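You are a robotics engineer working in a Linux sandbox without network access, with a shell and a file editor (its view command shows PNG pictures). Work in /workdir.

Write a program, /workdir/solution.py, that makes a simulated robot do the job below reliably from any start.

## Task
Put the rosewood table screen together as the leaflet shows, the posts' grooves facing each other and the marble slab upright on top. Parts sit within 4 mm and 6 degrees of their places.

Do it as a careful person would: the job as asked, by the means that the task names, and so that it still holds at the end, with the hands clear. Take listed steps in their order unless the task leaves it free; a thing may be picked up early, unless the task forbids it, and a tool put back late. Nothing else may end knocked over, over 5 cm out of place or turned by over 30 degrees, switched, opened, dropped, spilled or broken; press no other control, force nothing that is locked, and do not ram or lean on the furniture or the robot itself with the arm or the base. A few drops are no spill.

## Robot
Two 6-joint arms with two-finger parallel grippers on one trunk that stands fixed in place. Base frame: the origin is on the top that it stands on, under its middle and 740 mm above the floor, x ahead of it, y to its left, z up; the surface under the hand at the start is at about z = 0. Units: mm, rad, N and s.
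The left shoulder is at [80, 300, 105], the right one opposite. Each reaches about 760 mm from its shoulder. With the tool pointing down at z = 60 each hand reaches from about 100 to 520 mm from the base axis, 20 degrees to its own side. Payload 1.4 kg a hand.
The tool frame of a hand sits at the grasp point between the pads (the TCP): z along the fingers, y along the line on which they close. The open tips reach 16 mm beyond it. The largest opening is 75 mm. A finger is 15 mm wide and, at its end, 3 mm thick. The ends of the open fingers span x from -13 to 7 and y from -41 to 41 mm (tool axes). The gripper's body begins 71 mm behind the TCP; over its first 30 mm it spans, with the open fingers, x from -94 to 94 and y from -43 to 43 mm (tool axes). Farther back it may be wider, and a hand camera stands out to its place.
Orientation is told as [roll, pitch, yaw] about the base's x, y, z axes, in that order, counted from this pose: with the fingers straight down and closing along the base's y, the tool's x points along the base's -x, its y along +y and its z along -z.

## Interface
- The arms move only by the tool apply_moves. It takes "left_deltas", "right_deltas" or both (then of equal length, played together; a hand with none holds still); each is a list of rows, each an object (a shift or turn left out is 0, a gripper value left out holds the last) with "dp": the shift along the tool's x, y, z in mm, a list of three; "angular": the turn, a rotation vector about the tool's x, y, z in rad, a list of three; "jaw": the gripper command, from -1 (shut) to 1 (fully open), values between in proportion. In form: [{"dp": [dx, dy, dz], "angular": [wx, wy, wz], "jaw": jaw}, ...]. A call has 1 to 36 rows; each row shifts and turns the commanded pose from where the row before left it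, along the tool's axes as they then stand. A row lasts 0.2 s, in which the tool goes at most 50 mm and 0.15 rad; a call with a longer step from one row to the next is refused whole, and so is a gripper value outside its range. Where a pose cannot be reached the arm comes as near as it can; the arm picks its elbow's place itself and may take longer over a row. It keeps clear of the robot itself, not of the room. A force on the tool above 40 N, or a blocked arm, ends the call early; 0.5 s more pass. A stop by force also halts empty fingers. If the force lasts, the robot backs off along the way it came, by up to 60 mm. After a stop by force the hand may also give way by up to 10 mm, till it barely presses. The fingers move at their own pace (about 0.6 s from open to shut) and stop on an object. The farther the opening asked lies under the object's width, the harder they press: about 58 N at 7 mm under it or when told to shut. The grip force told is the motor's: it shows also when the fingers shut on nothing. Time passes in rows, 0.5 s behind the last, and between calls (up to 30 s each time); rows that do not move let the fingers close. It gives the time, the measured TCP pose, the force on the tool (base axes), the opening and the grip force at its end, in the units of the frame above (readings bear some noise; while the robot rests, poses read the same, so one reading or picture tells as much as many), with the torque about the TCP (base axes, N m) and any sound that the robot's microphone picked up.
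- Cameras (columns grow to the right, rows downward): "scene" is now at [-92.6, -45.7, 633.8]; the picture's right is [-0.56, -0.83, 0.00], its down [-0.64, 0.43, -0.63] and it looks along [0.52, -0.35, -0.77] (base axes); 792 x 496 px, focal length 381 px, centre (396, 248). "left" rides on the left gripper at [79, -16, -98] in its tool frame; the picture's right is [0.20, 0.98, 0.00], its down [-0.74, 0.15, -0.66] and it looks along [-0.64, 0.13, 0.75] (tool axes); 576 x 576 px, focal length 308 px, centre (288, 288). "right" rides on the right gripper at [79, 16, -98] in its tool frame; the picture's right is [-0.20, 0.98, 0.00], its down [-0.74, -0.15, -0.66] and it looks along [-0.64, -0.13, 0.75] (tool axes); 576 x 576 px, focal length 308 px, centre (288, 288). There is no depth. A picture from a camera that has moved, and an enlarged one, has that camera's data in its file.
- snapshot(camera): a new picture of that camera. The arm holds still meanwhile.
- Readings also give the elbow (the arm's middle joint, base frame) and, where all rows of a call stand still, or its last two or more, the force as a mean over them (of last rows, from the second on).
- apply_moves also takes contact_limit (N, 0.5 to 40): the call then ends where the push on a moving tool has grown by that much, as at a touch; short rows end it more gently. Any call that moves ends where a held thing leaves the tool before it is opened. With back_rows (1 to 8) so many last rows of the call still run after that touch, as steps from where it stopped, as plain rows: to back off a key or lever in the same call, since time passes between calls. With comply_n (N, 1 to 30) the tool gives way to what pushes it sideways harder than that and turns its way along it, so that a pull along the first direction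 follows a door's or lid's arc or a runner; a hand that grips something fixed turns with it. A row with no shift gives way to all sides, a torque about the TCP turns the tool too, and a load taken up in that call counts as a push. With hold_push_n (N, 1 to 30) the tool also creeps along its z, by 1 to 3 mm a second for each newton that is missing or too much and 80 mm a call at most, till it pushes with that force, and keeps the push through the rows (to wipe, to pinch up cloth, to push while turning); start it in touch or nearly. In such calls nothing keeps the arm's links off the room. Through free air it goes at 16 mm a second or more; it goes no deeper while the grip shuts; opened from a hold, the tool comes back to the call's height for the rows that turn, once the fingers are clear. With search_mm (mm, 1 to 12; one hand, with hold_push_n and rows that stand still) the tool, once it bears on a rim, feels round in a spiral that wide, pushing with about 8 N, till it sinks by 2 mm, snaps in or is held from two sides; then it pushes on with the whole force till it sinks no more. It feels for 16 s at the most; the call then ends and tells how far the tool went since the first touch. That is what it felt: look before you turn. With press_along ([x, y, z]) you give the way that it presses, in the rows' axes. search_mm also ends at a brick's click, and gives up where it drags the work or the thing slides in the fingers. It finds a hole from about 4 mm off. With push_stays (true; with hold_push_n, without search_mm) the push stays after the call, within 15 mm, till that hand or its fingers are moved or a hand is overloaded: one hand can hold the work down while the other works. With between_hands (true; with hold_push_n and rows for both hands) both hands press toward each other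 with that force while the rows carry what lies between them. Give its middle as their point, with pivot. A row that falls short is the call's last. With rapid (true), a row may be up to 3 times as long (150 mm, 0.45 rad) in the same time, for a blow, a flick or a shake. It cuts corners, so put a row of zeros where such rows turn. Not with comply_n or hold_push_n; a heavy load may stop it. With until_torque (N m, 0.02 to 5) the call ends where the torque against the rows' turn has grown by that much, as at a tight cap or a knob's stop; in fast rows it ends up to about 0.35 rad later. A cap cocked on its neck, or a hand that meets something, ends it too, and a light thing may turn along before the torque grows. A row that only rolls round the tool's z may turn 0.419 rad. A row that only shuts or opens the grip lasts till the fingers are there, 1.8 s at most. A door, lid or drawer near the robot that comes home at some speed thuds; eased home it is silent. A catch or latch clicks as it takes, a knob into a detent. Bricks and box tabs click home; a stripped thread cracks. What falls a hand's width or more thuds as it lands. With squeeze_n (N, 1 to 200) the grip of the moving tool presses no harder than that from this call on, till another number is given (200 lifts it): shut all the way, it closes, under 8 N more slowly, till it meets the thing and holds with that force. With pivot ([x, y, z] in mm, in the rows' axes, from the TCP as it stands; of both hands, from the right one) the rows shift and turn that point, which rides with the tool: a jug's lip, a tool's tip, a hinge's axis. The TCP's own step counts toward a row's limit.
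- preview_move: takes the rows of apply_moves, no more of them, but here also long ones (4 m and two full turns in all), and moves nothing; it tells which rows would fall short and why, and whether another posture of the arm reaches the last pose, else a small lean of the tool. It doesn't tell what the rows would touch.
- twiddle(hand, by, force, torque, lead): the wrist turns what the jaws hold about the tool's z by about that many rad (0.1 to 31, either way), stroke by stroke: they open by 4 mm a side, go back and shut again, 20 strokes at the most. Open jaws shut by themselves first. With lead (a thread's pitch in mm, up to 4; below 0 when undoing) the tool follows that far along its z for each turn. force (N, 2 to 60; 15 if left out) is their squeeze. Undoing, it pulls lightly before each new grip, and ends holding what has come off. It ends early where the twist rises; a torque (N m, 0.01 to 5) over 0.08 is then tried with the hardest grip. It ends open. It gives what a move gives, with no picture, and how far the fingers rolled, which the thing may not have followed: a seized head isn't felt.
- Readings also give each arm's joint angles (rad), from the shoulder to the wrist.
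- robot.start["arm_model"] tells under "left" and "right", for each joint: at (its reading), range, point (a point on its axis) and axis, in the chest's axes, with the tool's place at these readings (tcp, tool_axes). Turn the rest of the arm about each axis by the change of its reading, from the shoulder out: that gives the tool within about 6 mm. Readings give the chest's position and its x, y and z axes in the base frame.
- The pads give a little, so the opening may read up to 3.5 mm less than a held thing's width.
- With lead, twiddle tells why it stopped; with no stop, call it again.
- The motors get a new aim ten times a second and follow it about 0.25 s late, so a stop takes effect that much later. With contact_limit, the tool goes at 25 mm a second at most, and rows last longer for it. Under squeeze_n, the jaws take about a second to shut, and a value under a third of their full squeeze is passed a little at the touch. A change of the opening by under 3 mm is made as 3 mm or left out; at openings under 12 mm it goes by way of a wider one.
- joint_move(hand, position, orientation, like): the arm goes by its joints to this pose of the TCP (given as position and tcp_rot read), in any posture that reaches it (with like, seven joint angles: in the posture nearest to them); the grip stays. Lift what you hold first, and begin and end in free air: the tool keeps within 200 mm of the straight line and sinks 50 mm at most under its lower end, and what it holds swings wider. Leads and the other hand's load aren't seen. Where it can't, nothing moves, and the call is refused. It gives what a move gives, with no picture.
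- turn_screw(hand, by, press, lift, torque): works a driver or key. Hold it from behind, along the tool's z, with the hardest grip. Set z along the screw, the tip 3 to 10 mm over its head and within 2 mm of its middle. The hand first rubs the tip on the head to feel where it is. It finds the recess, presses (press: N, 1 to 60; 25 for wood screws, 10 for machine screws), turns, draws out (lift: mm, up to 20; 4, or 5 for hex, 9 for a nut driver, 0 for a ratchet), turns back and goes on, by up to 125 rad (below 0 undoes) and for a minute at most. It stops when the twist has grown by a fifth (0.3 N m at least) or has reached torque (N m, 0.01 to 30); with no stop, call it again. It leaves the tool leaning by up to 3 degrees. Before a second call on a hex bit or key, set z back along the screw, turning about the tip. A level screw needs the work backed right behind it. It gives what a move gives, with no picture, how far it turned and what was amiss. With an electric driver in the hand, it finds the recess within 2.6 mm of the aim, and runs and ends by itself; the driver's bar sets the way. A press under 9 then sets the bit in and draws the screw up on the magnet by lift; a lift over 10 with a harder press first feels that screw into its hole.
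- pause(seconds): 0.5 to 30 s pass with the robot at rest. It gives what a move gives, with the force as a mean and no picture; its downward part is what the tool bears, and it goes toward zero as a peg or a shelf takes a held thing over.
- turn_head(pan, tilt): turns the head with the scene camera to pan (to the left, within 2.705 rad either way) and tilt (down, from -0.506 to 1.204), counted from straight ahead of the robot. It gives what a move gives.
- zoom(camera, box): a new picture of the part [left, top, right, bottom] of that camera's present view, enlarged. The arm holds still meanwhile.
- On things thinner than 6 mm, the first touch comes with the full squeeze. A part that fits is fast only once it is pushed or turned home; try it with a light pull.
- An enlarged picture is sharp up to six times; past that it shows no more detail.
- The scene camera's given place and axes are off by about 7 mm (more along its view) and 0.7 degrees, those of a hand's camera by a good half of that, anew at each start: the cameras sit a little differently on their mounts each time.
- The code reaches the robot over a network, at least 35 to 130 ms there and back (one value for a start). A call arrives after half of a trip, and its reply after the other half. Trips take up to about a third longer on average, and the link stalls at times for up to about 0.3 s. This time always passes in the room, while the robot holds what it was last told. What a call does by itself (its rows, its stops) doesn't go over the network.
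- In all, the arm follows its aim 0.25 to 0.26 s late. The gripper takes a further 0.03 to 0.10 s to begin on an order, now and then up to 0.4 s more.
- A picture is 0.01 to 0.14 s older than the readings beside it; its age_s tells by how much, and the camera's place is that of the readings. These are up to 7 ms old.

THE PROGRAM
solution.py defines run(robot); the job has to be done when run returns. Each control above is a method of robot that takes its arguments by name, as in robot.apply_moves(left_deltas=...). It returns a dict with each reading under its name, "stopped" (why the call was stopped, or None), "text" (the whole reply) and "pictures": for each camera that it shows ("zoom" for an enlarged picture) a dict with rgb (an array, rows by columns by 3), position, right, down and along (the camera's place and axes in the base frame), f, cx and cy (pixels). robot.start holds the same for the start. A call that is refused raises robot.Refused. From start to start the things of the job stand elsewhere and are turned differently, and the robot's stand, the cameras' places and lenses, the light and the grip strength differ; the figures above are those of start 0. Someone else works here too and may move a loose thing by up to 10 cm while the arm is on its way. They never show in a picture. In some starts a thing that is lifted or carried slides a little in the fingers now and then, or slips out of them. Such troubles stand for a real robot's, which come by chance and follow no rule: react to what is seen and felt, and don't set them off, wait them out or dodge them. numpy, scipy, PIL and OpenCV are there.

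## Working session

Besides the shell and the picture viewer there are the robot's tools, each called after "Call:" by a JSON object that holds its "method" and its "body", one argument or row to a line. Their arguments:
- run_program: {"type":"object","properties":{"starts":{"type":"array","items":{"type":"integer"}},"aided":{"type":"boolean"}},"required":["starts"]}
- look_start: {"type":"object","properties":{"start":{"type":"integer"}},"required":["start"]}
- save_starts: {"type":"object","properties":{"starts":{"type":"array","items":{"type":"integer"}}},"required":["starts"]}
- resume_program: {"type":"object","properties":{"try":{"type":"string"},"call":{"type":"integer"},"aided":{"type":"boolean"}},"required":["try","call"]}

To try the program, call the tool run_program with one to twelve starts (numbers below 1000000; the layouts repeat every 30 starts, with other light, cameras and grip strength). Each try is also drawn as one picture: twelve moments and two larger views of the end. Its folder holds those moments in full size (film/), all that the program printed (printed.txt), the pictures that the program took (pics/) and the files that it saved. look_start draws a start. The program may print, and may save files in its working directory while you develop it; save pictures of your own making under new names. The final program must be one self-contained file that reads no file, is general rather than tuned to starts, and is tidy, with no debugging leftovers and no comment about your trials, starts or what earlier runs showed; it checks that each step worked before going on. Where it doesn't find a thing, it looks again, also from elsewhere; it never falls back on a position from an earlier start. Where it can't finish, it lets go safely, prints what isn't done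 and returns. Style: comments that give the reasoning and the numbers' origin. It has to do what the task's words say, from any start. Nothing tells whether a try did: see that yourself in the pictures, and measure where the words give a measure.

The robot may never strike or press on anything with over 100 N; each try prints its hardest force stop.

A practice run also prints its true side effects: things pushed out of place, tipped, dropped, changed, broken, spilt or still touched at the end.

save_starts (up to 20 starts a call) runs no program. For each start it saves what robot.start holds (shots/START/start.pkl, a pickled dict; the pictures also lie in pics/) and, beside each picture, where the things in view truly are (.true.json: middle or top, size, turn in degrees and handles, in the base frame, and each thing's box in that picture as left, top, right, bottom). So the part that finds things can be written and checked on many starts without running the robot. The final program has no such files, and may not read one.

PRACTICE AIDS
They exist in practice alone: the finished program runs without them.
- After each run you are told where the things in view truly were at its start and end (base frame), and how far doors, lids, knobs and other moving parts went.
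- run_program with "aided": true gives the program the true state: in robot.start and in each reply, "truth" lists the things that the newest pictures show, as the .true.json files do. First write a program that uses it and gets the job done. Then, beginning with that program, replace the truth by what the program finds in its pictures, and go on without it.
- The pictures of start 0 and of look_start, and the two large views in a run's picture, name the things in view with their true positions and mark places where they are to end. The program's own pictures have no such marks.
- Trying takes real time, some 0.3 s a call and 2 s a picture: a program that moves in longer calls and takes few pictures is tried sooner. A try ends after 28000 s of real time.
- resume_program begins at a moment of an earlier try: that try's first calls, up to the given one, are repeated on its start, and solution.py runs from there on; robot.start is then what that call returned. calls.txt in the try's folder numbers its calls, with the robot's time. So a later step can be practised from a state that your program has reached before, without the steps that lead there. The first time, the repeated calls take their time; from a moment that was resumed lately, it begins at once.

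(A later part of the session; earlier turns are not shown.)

Call:
{"method": "run_program", "body": {
  "starts": [200,203,205,207,208,212,214,216],
  "aided": true
}}

```text
start 200: the program ran to its end; ended at 1263 s after 846 calls; force stops 0; side effects: none; picture: runs/078_start200/film.png
truly, at the start (base frame, mm): screen stand middle [357.0, -204.0, 14.0], turned 91.0 degrees; grooved post middle [162.0, -416.0, 9.0], turned 76.0 degrees; grooved post middle [250.0, -424.0, 9.0], turned 67.0 degrees; carved bracket middle [310.0, 91.0, 46.0], turned 169.0 degrees; carved bracket middle [302.0, 52.0, 46.0], turned 169.0 degrees; carved bracket middle [295.0, 12.0, 46.0], turned 169.0 degrees; carved bracket middle [287.0, -27.0, 46.0], turned 169.0 degrees; carved panel middle [345.0, 23.0, 25.0], turned -101.0 degrees; cross rail middle [414.0, -426.0, 8.0], turned -99.0 degrees; marble slab middle [391.0, 14.0, 89.0], turned -101.0 degrees; small block middle [378.0, 275.0, 11.0], turned 10.0 degrees; large cap block middle [413.0, 360.0, 18.0], turned -82.0 degrees; small block middle [388.0, 210.0, 11.0], turned -76.0 degrees; small block middle [306.0, 307.0, 11.0], turned -87.0 degrees; small block middle [306.0, 239.0, 11.0], turned -99.0 degrees; small block middle [306.0, 375.0, 11.0], turned -6.0 degrees
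truly, at the end (base frame, mm): screen stand middle [321.0, -221.0, 14.0], turned -16.0 degrees; grooved post middle [245.0, -199.0, 82.0], turned -16.0 degrees; grooved post middle [397.0, -242.0, 82.0], turned 164.0 degrees; carved bracket middle [404.0, -214.0, 53.0], turned 75.0 degrees; carved bracket middle [254.0, -172.0, 53.0], turned 74.0 degrees; carved bracket middle [389.0, -270.0, 53.0], turned -105.0 degrees; carved bracket middle [238.0, -228.0, 53.0], turned -106.0 degrees; carved panel middle [321.0, -221.0, 47.0], turned 165.0 degrees; cross rail middle [322.0, -221.0, 74.0], turned -15.0 degrees; marble slab middle [320.0, -220.0, 164.0], turned 165.0 degrees; small block middle [306.0, 375.0, 11.0], turned -6.0 degrees; small block middle [238.0, 375.0, 11.0], turned -83.0 degrees; small block middle [306.0, 307.0, 11.0], turned -87.0 degrees; small block middle [238.0, 307.0, 11.0], turned 5.0 degrees; column plinth middle [328.0, 500.0, 69.0], turned -90.0 degrees; large cap block middle [413.0, 360.0, 18.0], turned -82.0 degrees
notches scene post1 [0.92, 0.07, 0.09, 0.14]
notches scene post2 [0.94, 0.15, 0.08, 0.13]
LOST slab stand c 717 not found: rail
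c777 Trouble: not found: rail.
notches scene post1 [0.0, 0.0, 0.0, 0.04]
notches right post1 [0.34, 0.25, 0.08, 0.0]
c846 The screen is put together.
sdr> sdr> p1r p2r> p2r p2r b2r b1r* b3l b3l b4r plr.. rlr.. sbr.. sbr
end calls 846 pics 342 real 2231s sim 1263s

start 203: the program ran to its end; ended at 1239 s after 782 calls; force stops 0; side effects: none; picture: runs/078_start203/film.png
truly, at the start (base frame, mm): screen stand middle [286.0, -218.0, 14.0], turned 25.0 degrees; grooved post middle [160.0, -456.0, 9.0], turned 105.0 degrees; carved bracket middle [339.0, 86.0, 46.0], turned 151.0 degrees; carved bracket middle [320.0, 51.0, 46.0], turned 151.0 degrees; carved bracket middle [300.0, 16.0, 46.0], turned 151.0 degrees; carved bracket middle [281.0, -19.0, 46.0], turned 151.0 degrees; carved panel middle [352.0, 11.0, 25.0], turned -119.0 degrees; cross rail middle [455.0, -483.0, 8.0], turned -50.0 degrees; marble slab middle [392.0, -12.0, 89.0], turned -119.0 degrees; small block middle [378.0, 275.0, 11.0], turned 10.0 degrees; large cap block middle [413.0, 360.0, 18.0], turned -82.0 degrees; small block middle [388.0, 210.0, 11.0], turned -76.0 degrees; small block middle [306.0, 307.0, 11.0], turned -87.0 degrees; small block middle [306.0, 239.0, 11.0], turned -99.0 degrees; small block middle [306.0, 375.0, 11.0], turned -6.0 degrees; small block middle [238.0, 307.0, 11.0], turned 5.0 degrees
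truly, at the end (base frame, mm): screen stand middle [316.0, -197.0, 14.0], turned -12.0 degrees; grooved post middle [240.0, -180.0, 82.0], turned -12.0 degrees; grooved post middle [392.0, -213.0, 82.0], turned 168.0 degrees; carved bracket middle [246.0, -152.0, 53.0], turned 77.0 degrees; carved bracket middle [398.0, -185.0, 53.0], turned 78.0 degrees; carved bracket middle [234.0, -209.0, 53.0], turned -102.0 degrees; carved bracket middle [385.0, -242.0, 53.0], turned -103.0 degrees; carved panel middle [315.0, -197.0, 47.0], turned 168.0 degrees; cross rail middle [315.0, -196.0, 74.0], turned -12.0 degrees; marble slab middle [315.0, -197.0, 164.0], turned 167.0 degrees; small block middle [306.0, 307.0, 11.0], turned -87.0 degrees; small block middle [306.0, 239.0, 11.0], turned -99.0 degrees; small block middle [378.0, 275.0, 11.0], turned 10.0 degrees; small block middle [238.0, 239.0, 11.0], turned -102.0 degrees; small block middle [388.0, 210.0, 11.0], turned -76.0 degrees
notches scene post1 [0.86, 0.04, 0.07, 0.12]
notches scene post2 [0.94, 0.14, 0.04, 0.18]
c782 The screen is put together.
sdr> sdr> p1r* p2r> p2r p2r* b1r* b2r b4l b4l* b3l> b3r plr.. rlr.. sbr..
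end calls 782 pics 296 real 2253s sim 1239s

start 205: the program ran to its end; ended at 882 s after 646 calls; force stops 0; side effects: none; picture: runs/078_start205/film.png
truly, at the start (base frame, mm): screen stand middle [185.0, -125.0, 14.0], turned 8.0 degrees; grooved post middle [293.0, -397.0, 9.0], turned 103.0 degrees; grooved post middle [214.0, -405.0, 9.0], turned 87.0 degrees; carved bracket middle [205.0, 150.0, 46.0], turned -165.0 degrees; carved bracket middle [215.0, 111.0, 46.0], turned -165.0 degrees; carved bracket middle [226.0, 73.0, 46.0], turned -165.0 degrees; carved bracket middle [236.0, 34.0, 46.0], turned -165.0 degrees; carved panel middle [267.0, 104.0, 25.0], turned -75.0 degrees; cross rail middle [262.0, -261.0, 8.0], turned 4.0 degrees; marble slab middle [312.0, 116.0, 89.0], turned -75.0 degrees; small block middle [338.0, 260.0, 11.0], turned -76.0 degrees; small block middle [328.0, 325.0, 11.0], turned 10.0 degrees; large cap block middle [363.0, 410.0, 18.0], turned -82.0 degrees; leaflet middle [472.0, -251.0, 133.0], turned -96.0 degrees; small block middle [256.0, 289.0, 11.0], turned -99.0 degrees; small block middle [256.0, 357.0, 11.0], turned -87.0 degrees
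truly, at the end (base frame, mm): screen stand middle [256.0, -160.0, 14.0], turned 0.0 degrees; grooved post middle [334.0, -161.0, 82.0], turned 180.0 degrees; grooved post middle [178.0, -160.0, 82.0], turned 0.0 degrees; carved bracket middle [178.0, -131.0, 53.0], turned 90.0 degrees; carved bracket middle [334.0, -132.0, 53.0], turned 90.0 degrees; carved bracket middle [333.0, -190.0, 53.0], turned -90.0 degrees; carved bracket middle [178.0, -189.0, 53.0], turned -90.0 degrees; carved panel middle [267.0, 104.0, 25.0], turned -75.0 degrees; cross rail middle [262.0, -261.0, 8.0], turned 4.0 degrees; marble slab middle [312.0, 116.0, 89.0], turned -75.0 degrees; small block middle [328.0, 325.0, 11.0], turned 10.0 degrees; small block middle [256.0, 289.0, 11.0], turned -99.0 degrees; small block middle [338.0, 260.0, 11.0], turned -76.0 degrees; leaflet middle [472.0, -251.0, 133.0], turned -96.0 degrees; slotted holder middle [263.0, 103.0, 11.0], turned -75.0 degrees
c56 Trouble: the stand is not where it was.
notches scene post2 [0.9, 0.1, 0.07, 0.22]
notches scene post1 [0.95, 0.13, 0.05, 0.24]
## REFOUND bracket3 stand -> stand 57.5 mm 180 deg, calls 529-542
c550 Trouble: the bracket3 is not where it was.
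c565 Trouble: no way is found to go on.
c574 Trouble: no way is found to go on.
c583 Trouble: no way is found to go on.
c592 Trouble: no way is found to go on.
c601 Trouble: no way is found to go on.
c610 Trouble: no way is found to go on.
c619 Trouble: no way is found to go on.
c628 Trouble: no way is found to go on.
c637 Trouble: no way is found to go on.
c646 Trouble: no way is found to go on.
c646 Not done: panel, rail, slab.
sdr> sdr> sdr> p2r* p1r> p1r p1r* b2r b1l b4l** b1r* b3l* b3l None None None None None None None None None None
end calls 646 pics 271 real 1746s sim 881s

start 207: the program ran to its end; ended at 1524 s after 1054 calls; force stops 0; side effects: none; picture: runs/078_start207/film.png
truly, at the start (base frame, mm): screen stand middle [281.0, 94.0, 14.0], turned -144.0 degrees; grooved post middle [77.0, 142.0, 9.0], turned 41.0 degrees; grooved post middle [86.0, -35.0, 9.0], turned 33.0 degrees; carved bracket middle [323.0, 468.0, 46.0], turned 157.0 degrees; carved bracket middle [308.0, 431.0, 46.0], turned 157.0 degrees; carved bracket middle [293.0, 394.0, 46.0], turned 157.0 degrees; carved bracket middle [277.0, 357.0, 46.0], turned 157.0 degrees; carved panel middle [345.0, 394.0, 25.0], turned -113.0 degrees; cross rail middle [167.0, -97.0, 8.0], turned -106.0 degrees; marble slab middle [387.0, 376.0, 89.0], turned -113.0 degrees; slotted holder middle [341.0, 396.0, 11.0], turned -113.0 degrees; leaflet middle [499.0, -37.0, 133.0], turned -131.0 degrees; small block middle [598.0, 544.0, 11.0], turned -40.0 degrees; small block middle [598.0, 448.0, 11.0], turned -144.0 degrees
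truly, at the end (base frame, mm): screen stand middle [221.0, 92.0, 14.0], turned 118.0 degrees; grooved post middle [185.0, 161.0, 82.0], turned -62.0 degrees; grooved post middle [258.0, 21.0, 82.0], turned 118.0 degrees; carved bracket middle [232.0, 9.0, 53.0], turned -152.0 degrees; carved bracket middle [211.0, 174.0, 53.0], turned 28.0 degrees; carved bracket middle [284.0, 36.0, 53.0], turned 28.0 degrees; carved bracket middle [159.0, 147.0, 53.0], turned -151.0 degrees; carved panel middle [221.0, 92.0, 47.0], turned 118.0 degrees; cross rail middle [222.0, 90.0, 74.0], turned -62.0 degrees; marble slab middle [222.0, 90.0, 164.0], turned 117.0 degrees; slotted holder middle [342.0, 395.0, 11.0], turned -113.0 degrees; leaflet middle [499.0, -37.0, 133.0], turned -131.0 degrees
notches scene post1 [0.85, 0.09, 0.05, 0.19]
notches scene post2 [0.91, 0.08, 0.06, 0.11]
## REFOUND bracket2 stand -> stand 57.7 mm 179 deg, calls 573-592
c604 Trouble: the grip on the bracket2 is 0 mm wide.
## REFOUND slab holder -> holder 10.5 mm 2 deg, calls 974-994
c1054 The screen is put together.
sdl> sdl> p1l> p1r p1r* p2l> p2r** p2r* b4l**** b3l* b2l* b2l b1l> b1l pll.. b1l rll.. sbl..
end calls 1054 pics 443 real 2679s sim 1524s

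start 208: the program ran to its end; ended at 970 s after 681 calls; force stops 0; side effects: none; picture: runs/078_start208/film.png
truly, at the start (base frame, mm): screen stand middle [367.0, -204.0, 14.0], turned -67.0 degrees; grooved post middle [141.0, -373.0, 9.0], turned 85.0 degrees; grooved post middle [226.0, -451.0, 9.0], turned 68.0 degrees; carved bracket middle [170.0, 69.0, 46.0], turned -164.0 degrees; carved bracket middle [181.0, 31.0, 46.0], turned -164.0 degrees; carved bracket middle [192.0, -8.0, 46.0], turned -164.0 degrees; carved bracket middle [203.0, -46.0, 46.0], turned -164.0 degrees; carved panel middle [233.0, 25.0, 25.0], turned -74.0 degrees; cross rail middle [355.0, -430.0, 8.0], turned 94.0 degrees; marble slab middle [277.0, 37.0, 89.0], turned -74.0 degrees; small block middle [378.0, 275.0, 11.0], turned 10.0 degrees; large cap block middle [413.0, 360.0, 18.0], turned -82.0 degrees; small block middle [388.0, 210.0, 11.0], turned -76.0 degrees; small block middle [306.0, 307.0, 11.0], turned -87.0 degrees; small block middle [306.0, 239.0, 11.0], turned -99.0 degrees; small block middle [306.0, 375.0, 11.0], turned -6.0 degrees
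truly, at the end (base frame, mm): screen stand middle [322.0, -159.0, 14.0], turned 0.0 degrees; grooved post middle [245.0, -159.0, 82.0], turned 0.0 degrees; grooved post middle [400.0, -159.0, 82.0], turned 180.0 degrees; carved bracket middle [245.0, -130.0, 53.0], turned 90.0 degrees; carved bracket middle [401.0, -130.0, 53.0], turned 90.0 degrees; carved bracket middle [245.0, -188.0, 53.0], turned -90.0 degrees; carved bracket middle [400.0, -188.0, 53.0], turned -91.0 degrees; carved panel middle [233.0, 25.0, 25.0], turned -74.0 degrees; cross rail middle [355.0, -430.0, 8.0], turned 94.0 degrees; marble slab middle [277.0, 37.0, 89.0], turned -74.0 degrees; small block middle [306.0, 307.0, 11.0], turned -87.0 degrees; column plinth middle [328.0, 500.0, 69.0], turned -90.0 degrees; large cap block middle [413.0, 360.0, 18.0], turned -82.0 degrees; small block middle [306.0, 239.0, 11.0], turned -99.0 degrees; small block middle [238.0, 239.0, 11.0], turned -102.0 degrees; small block middle [378.0, 275.0, 11.0], turned 10.0 degrees
notches scene post1 [0.87, 0.16, 0.09, 0.19]
notches scene post2 [0.93, 0.08, 0.06, 0.1]
## REFOUND bracket2 holder -> holder 39.6 mm 0 deg, calls 340-348
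## REFOUND bracket1 stand -> holder 228.2 mm 71 deg, calls 348-357
c363 Trouble: the bracket2 is not where it was.
c611 Trouble: no way is found to go on.
c618 Trouble: no way is found to go on.
c625 Trouble: no way is found to go on.
c632 Trouble: no way is found to go on.
c639 Trouble: no way is found to go on.
c646 Trouble: no way is found to go on.
c653 Trouble: no way is found to go on.
c660 Trouble: no way is found to go on.
c667 Trouble: no way is found to go on.
c674 Trouble: no way is found to go on.
c681 Trouble: no way is found to go on.
c681 Not done: panel, rail, slab.
sdr> sdr> p1r p1r p2r> p2r p2r b1r b2r b1r b4r> b4r b3r> b3r None None None None None None None None None None None
end calls 681 pics 276 real 1852s sim 970s

start 212: the program ran to its end; ended at 1447 s after 969 calls; force stops 0; side effects: none; picture: runs/078_start212/film.png
truly, at the start (base frame, mm): screen stand middle [247.0, -188.0, 14.0], turned -143.0 degrees; grooved post middle [194.0, -400.0, 9.0], turned 89.0 degrees; grooved post middle [252.0, -411.0, 9.0], turned 99.0 degrees; carved bracket middle [140.0, 107.0, 46.0], turned 174.0 degrees; carved bracket middle [136.0, 67.0, 46.0], turned 174.0 degrees; carved bracket middle [132.0, 28.0, 46.0], turned 174.0 degrees; carved bracket middle [128.0, -12.0, 46.0], turned 174.0 degrees; carved panel middle [182.0, 43.0, 25.0], turned -96.0 degrees; cross rail middle [347.0, -389.0, 8.0], turned -125.0 degrees; marble slab middle [228.0, 38.0, 89.0], turned -96.0 degrees; large cap block middle [363.0, 360.0, 18.0], turned -82.0 degrees; small block middle [328.0, 275.0, 11.0], turned 10.0 degrees; small block middle [338.0, 210.0, 11.0], turned -76.0 degrees; leaflet middle [511.0, -197.0, 133.0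], turned -89.0 degrees; small block middle [256.0, 307.0, 11.0], turned -87.0 degrees; small block middle [256.0, 239.0, 11.0], turned -99.0 degrees
truly, at the end (base frame, mm): screen stand middle [258.0, -105.0, 14.0], turned -165.0 degrees; grooved post middle [333.0, -85.0, 82.0], turned -165.0 degrees; grooved post middle [182.0, -125.0, 82.0], turned 15.0 degrees; carved bracket middle [190.0, -153.0, 53.0], turned -75.0 degrees; carved bracket middle [326.0, -57.0, 53.0], turned 105.0 degrees; carved bracket middle [175.0, -97.0, 53.0], turned 105.0 degrees; carved panel middle [257.0, -105.0, 47.0], turned -165.0 degrees; cross rail middle [258.0, -105.0, 74.0], turned -165.0 degrees; marble slab middle [258.0, -105.0, 164.0], turned -165.0 degrees; small block middle [256.0, 375.0, 11.0], turned -6.0 degrees; large cap block middle [363.0, 360.0, 18.0], turned -82.0 degrees; column plinth middle [278.0, 500.0, 69.0], turned -90.0 degrees; small block middle [256.0, 307.0, 11.0], turned -87.0 degrees; small block middle [188.0, 375.0, 11.0], turned -83.0 degrees; small block middle [328.0, 275.0, 11.0], turned 10.0 degrees; small block middle [188.0, 307.0, 11.0], turned 5.0 degrees
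notches scene post1 [0.93, 0.11, 0.18, 0.22]
notches scene post2 [0.84, 0.15, 0.06, 0.21]
c418 Trouble: the bracket2 is not where it was.
c638 Trouble: the hand does not get to the bracket2.
c659 Trouble: the hand does not get to the bracket2.
c969 The screen is put together.
sdr> sdr> p1r> p1r* p2r p2r b3r b4r> b4r b2r> b1r> b1r b2r> b2r> b2r> b2l b2l b2l sdr> sdr> b2r plr.. rlr.. sbr..
end calls 969 pics 345 real 2448s sim 1446s

start 214: the program ran to its end; ended at 1034 s after 739 calls; force stops 0; side effects: none; picture: runs/078_start214/film.png
truly, at the start (base frame, mm): screen stand middle [254.0, -291.0, 14.0], turned 137.0 degrees; grooved post middle [141.0, -495.0, 9.0], turned 68.0 degrees; grooved post middle [324.0, -572.0, 9.0], turned 81.0 degrees; carved bracket middle [272.0, -1.0, 46.0], turned -166.0 degrees; carved bracket middle [282.0, -40.0, 46.0], turned -166.0 degrees; carved bracket middle [291.0, -79.0, 46.0], turned -166.0 degrees; carved bracket middle [301.0, -118.0, 46.0], turned -166.0 degrees; carved panel middle [333.0, -48.0, 25.0], turned -76.0 degrees; cross rail middle [407.0, -563.0, 8.0], turned -81.0 degrees; marble slab middle [378.0, -37.0, 89.0], turned -76.0 degrees; large cap block middle [413.0, 260.0, 18.0], turned -82.0 degrees; small block middle [306.0, 275.0, 11.0], turned -6.0 degrees; leaflet middle [542.0, -257.0, 133.0], turned -88.0 degrees; column plinth middle [328.0, 400.0, 69.0], turned -90.0 degrees; small block middle [378.0, 175.0, 11.0], turned 10.0 degrees; small block middle [306.0, 207.0, 11.0], turned -87.0 degrees
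truly, at the end (base frame, mm): screen stand middle [284.0, -215.0, 14.0], turned 166.0 degrees; grooved post middle [360.0, -234.0, 82.0], turned 166.0 degrees; grooved post middle [209.0, -196.0, 82.0], turned -14.0 degrees; carved bracket middle [202.0, -225.0, 53.0], turned -104.0 degrees; carved bracket middle [216.0, -168.0, 53.0], turned 75.0 degrees; carved bracket middle [353.0, -262.0, 53.0], turned -104.0 degrees; carved bracket middle [367.0, -205.0, 53.0], turned 76.0 degrees; carved panel middle [333.0, -48.0, 25.0], turned -76.0 degrees; cross rail middle [407.0, -563.0, 8.0], turned -81.0 degrees; marble slab middle [378.0, -37.0, 89.0], turned -76.0 degrees; column plinth middle [328.0, 400.0, 69.0], turned -90.0 degrees; large cap block middle [413.0, 260.0, 18.0], turned -82.0 degrees; small block middle [306.0, 207.0, 11.0], turned -87.0 degrees; small block middle [378.0, 175.0, 11.0], turned 10.0 degrees; small block middle [306.0, 139.0, 11.0], turned -99.0 degrees; leaflet middle [602.0, 400.0, 133.0], turned -90.0 degrees
notches scene post1 [0.92, 0.16, 0.08, 0.13]
notches scene post2 [0.96, 0.08, 0.11, 0.11]
c561 Trouble: no way is found to go on.
c577 Trouble: no way is found to go on.
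c593 Trouble: no way is found to go on.
c609 Trouble: no way is found to go on.
c625 Trouble: no way is found to go on.
c641 Trouble: no way is found to go on.
c657 Trouble: no way is found to go on.
c673 Trouble: no way is found to go on.
c689 Trouble: no way is found to go on.
c707 Trouble: no way is found to go on.
c723 Trouble: no way is found to go on.
c739 Trouble: no way is found to go on.
c739 Not done: panel, rail, slab.
sdr> sdr> p1r> p1r p2r> p2r p2r b2r b4r b3l b3l* b1r> b1r None None None None None None None None None None None None
end calls 739 pics 337 real 1962s sim 1033s

start 216: the program ran to its end; ended at 1329 s after 1017 calls; force stops 0; side effects: none; picture: runs/078_start216/film.png
truly, at the start (base frame, mm): screen stand middle [257.0, -329.0, 14.0], turned -94.0 degrees; grooved post middle [117.0, -469.0, 9.0], turned 63.0 degrees; grooved post middle [192.0, -515.0, 9.0], turned 86.0 degrees; carved bracket middle [327.0, -24.0, 46.0], turned 172.0 degrees; carved bracket middle [321.0, -64.0, 46.0], turned 172.0 degrees; carved bracket middle [315.0, -103.0, 46.0], turned 172.0 degrees; carved bracket middle [309.0, -143.0, 46.0], turned 172.0 degrees; carved panel middle [365.0, -90.0, 25.0], turned -98.0 degrees; cross rail middle [539.0, -577.0, 8.0], turned 39.0 degrees; marble slab middle [411.0, -97.0, 89.0], turned -98.0 degrees; large cap block middle [413.0, 260.0, 18.0], turned -82.0 degrees; small block middle [306.0, 275.0, 11.0], turned -6.0 degrees; column plinth middle [328.0, 400.0, 69.0], turned -90.0 degrees; small block middle [378.0, 175.0, 11.0], turned 10.0 degrees; small block middle [306.0, 207.0, 11.0], turned -87.0 degrees; leaflet middle [571.0, -257.0, 133.0], turned -90.0 degrees
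truly, at the end (base frame, mm): screen stand middle [354.0, -377.0, 14.0], turned -174.0 degrees; grooved post middle [432.0, -369.0, 82.0], turned -174.0 degrees; grooved post middle [276.0, -384.0, 82.0], turned 6.0 degrees; carved bracket middle [429.0, -340.0, 53.0], turned 96.0 degrees; carved bracket middle [279.0, -413.0, 53.0], turned -84.0 degrees; carved bracket middle [273.0, -356.0, 53.0], turned 96.0 degrees; carved bracket middle [368.0, -337.0, 4.0], turned 87.0 degrees; carved panel middle [365.0, -91.0, 25.0], turned -98.0 degrees; cross rail middle [539.0, -577.0, 8.0], turned 39.0 degrees; marble slab middle [411.0, -97.0, 89.0], turned -98.0 degrees; column plinth middle [328.0, 400.0, 69.0], turned -90.0 degrees; small block middle [306.0, 275.0, 11.0], turned -6.0 degrees; small block middle [238.0, 275.0, 11.0], turned -83.0 degrees; large cap block middle [413.0, 260.0, 18.0], turned -82.0 degrees; small block middle [306.0, 207.0, 11.0], turned -87.0 degrees; small block middle [238.0, 207.0, 11.0], turned 5.0 degrees
notches scene post1 [0.84, 0.15, 0.05, 0.11]
notches scene post2 [0.93, 0.09, 0.13, 0.14]
## REFOUND bracket4 stand -> stand 156.8 mm 1 deg, calls 363-372
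c418 The bracket1 does not go home.
c456 The bracket1 does not go home.
c463 Trouble: a pose is out of reach of the right arm.
## REFOUND bracket3 holder -> holder 4.3 mm 1 deg, calls 470-480
c487 Trouble: the bracket4 is not where it was.
## REFOUND bracket3 stand -> stand 57.5 mm 180 deg, calls 536-547
c547 Trouble: no way is found to go on.
c561 Trouble: no way is found to go on.
c577 Trouble: no way is found to go on.
c593 Trouble: no way is found to go on.
c609 Trouble: no way is found to go on.
c625 Trouble: no way is found to go on.
LOST bracket4 holder c 710 not found: bracket4
c807 Trouble: not found: bracket4.
c907 Trouble: not found: bracket4.
c995 Trouble: no way is found to go on.
c1017 Trouble: no way is found to go on.
c1017 Not done: bracket3, panel, rail, slab.
sdr> sdr> p1r> p1r p2r p2r* b2r b4r* b1r******************** b4r b3r* None None None None None None None None
end calls 1017 pics 543 real 2651s sim 1327s
```

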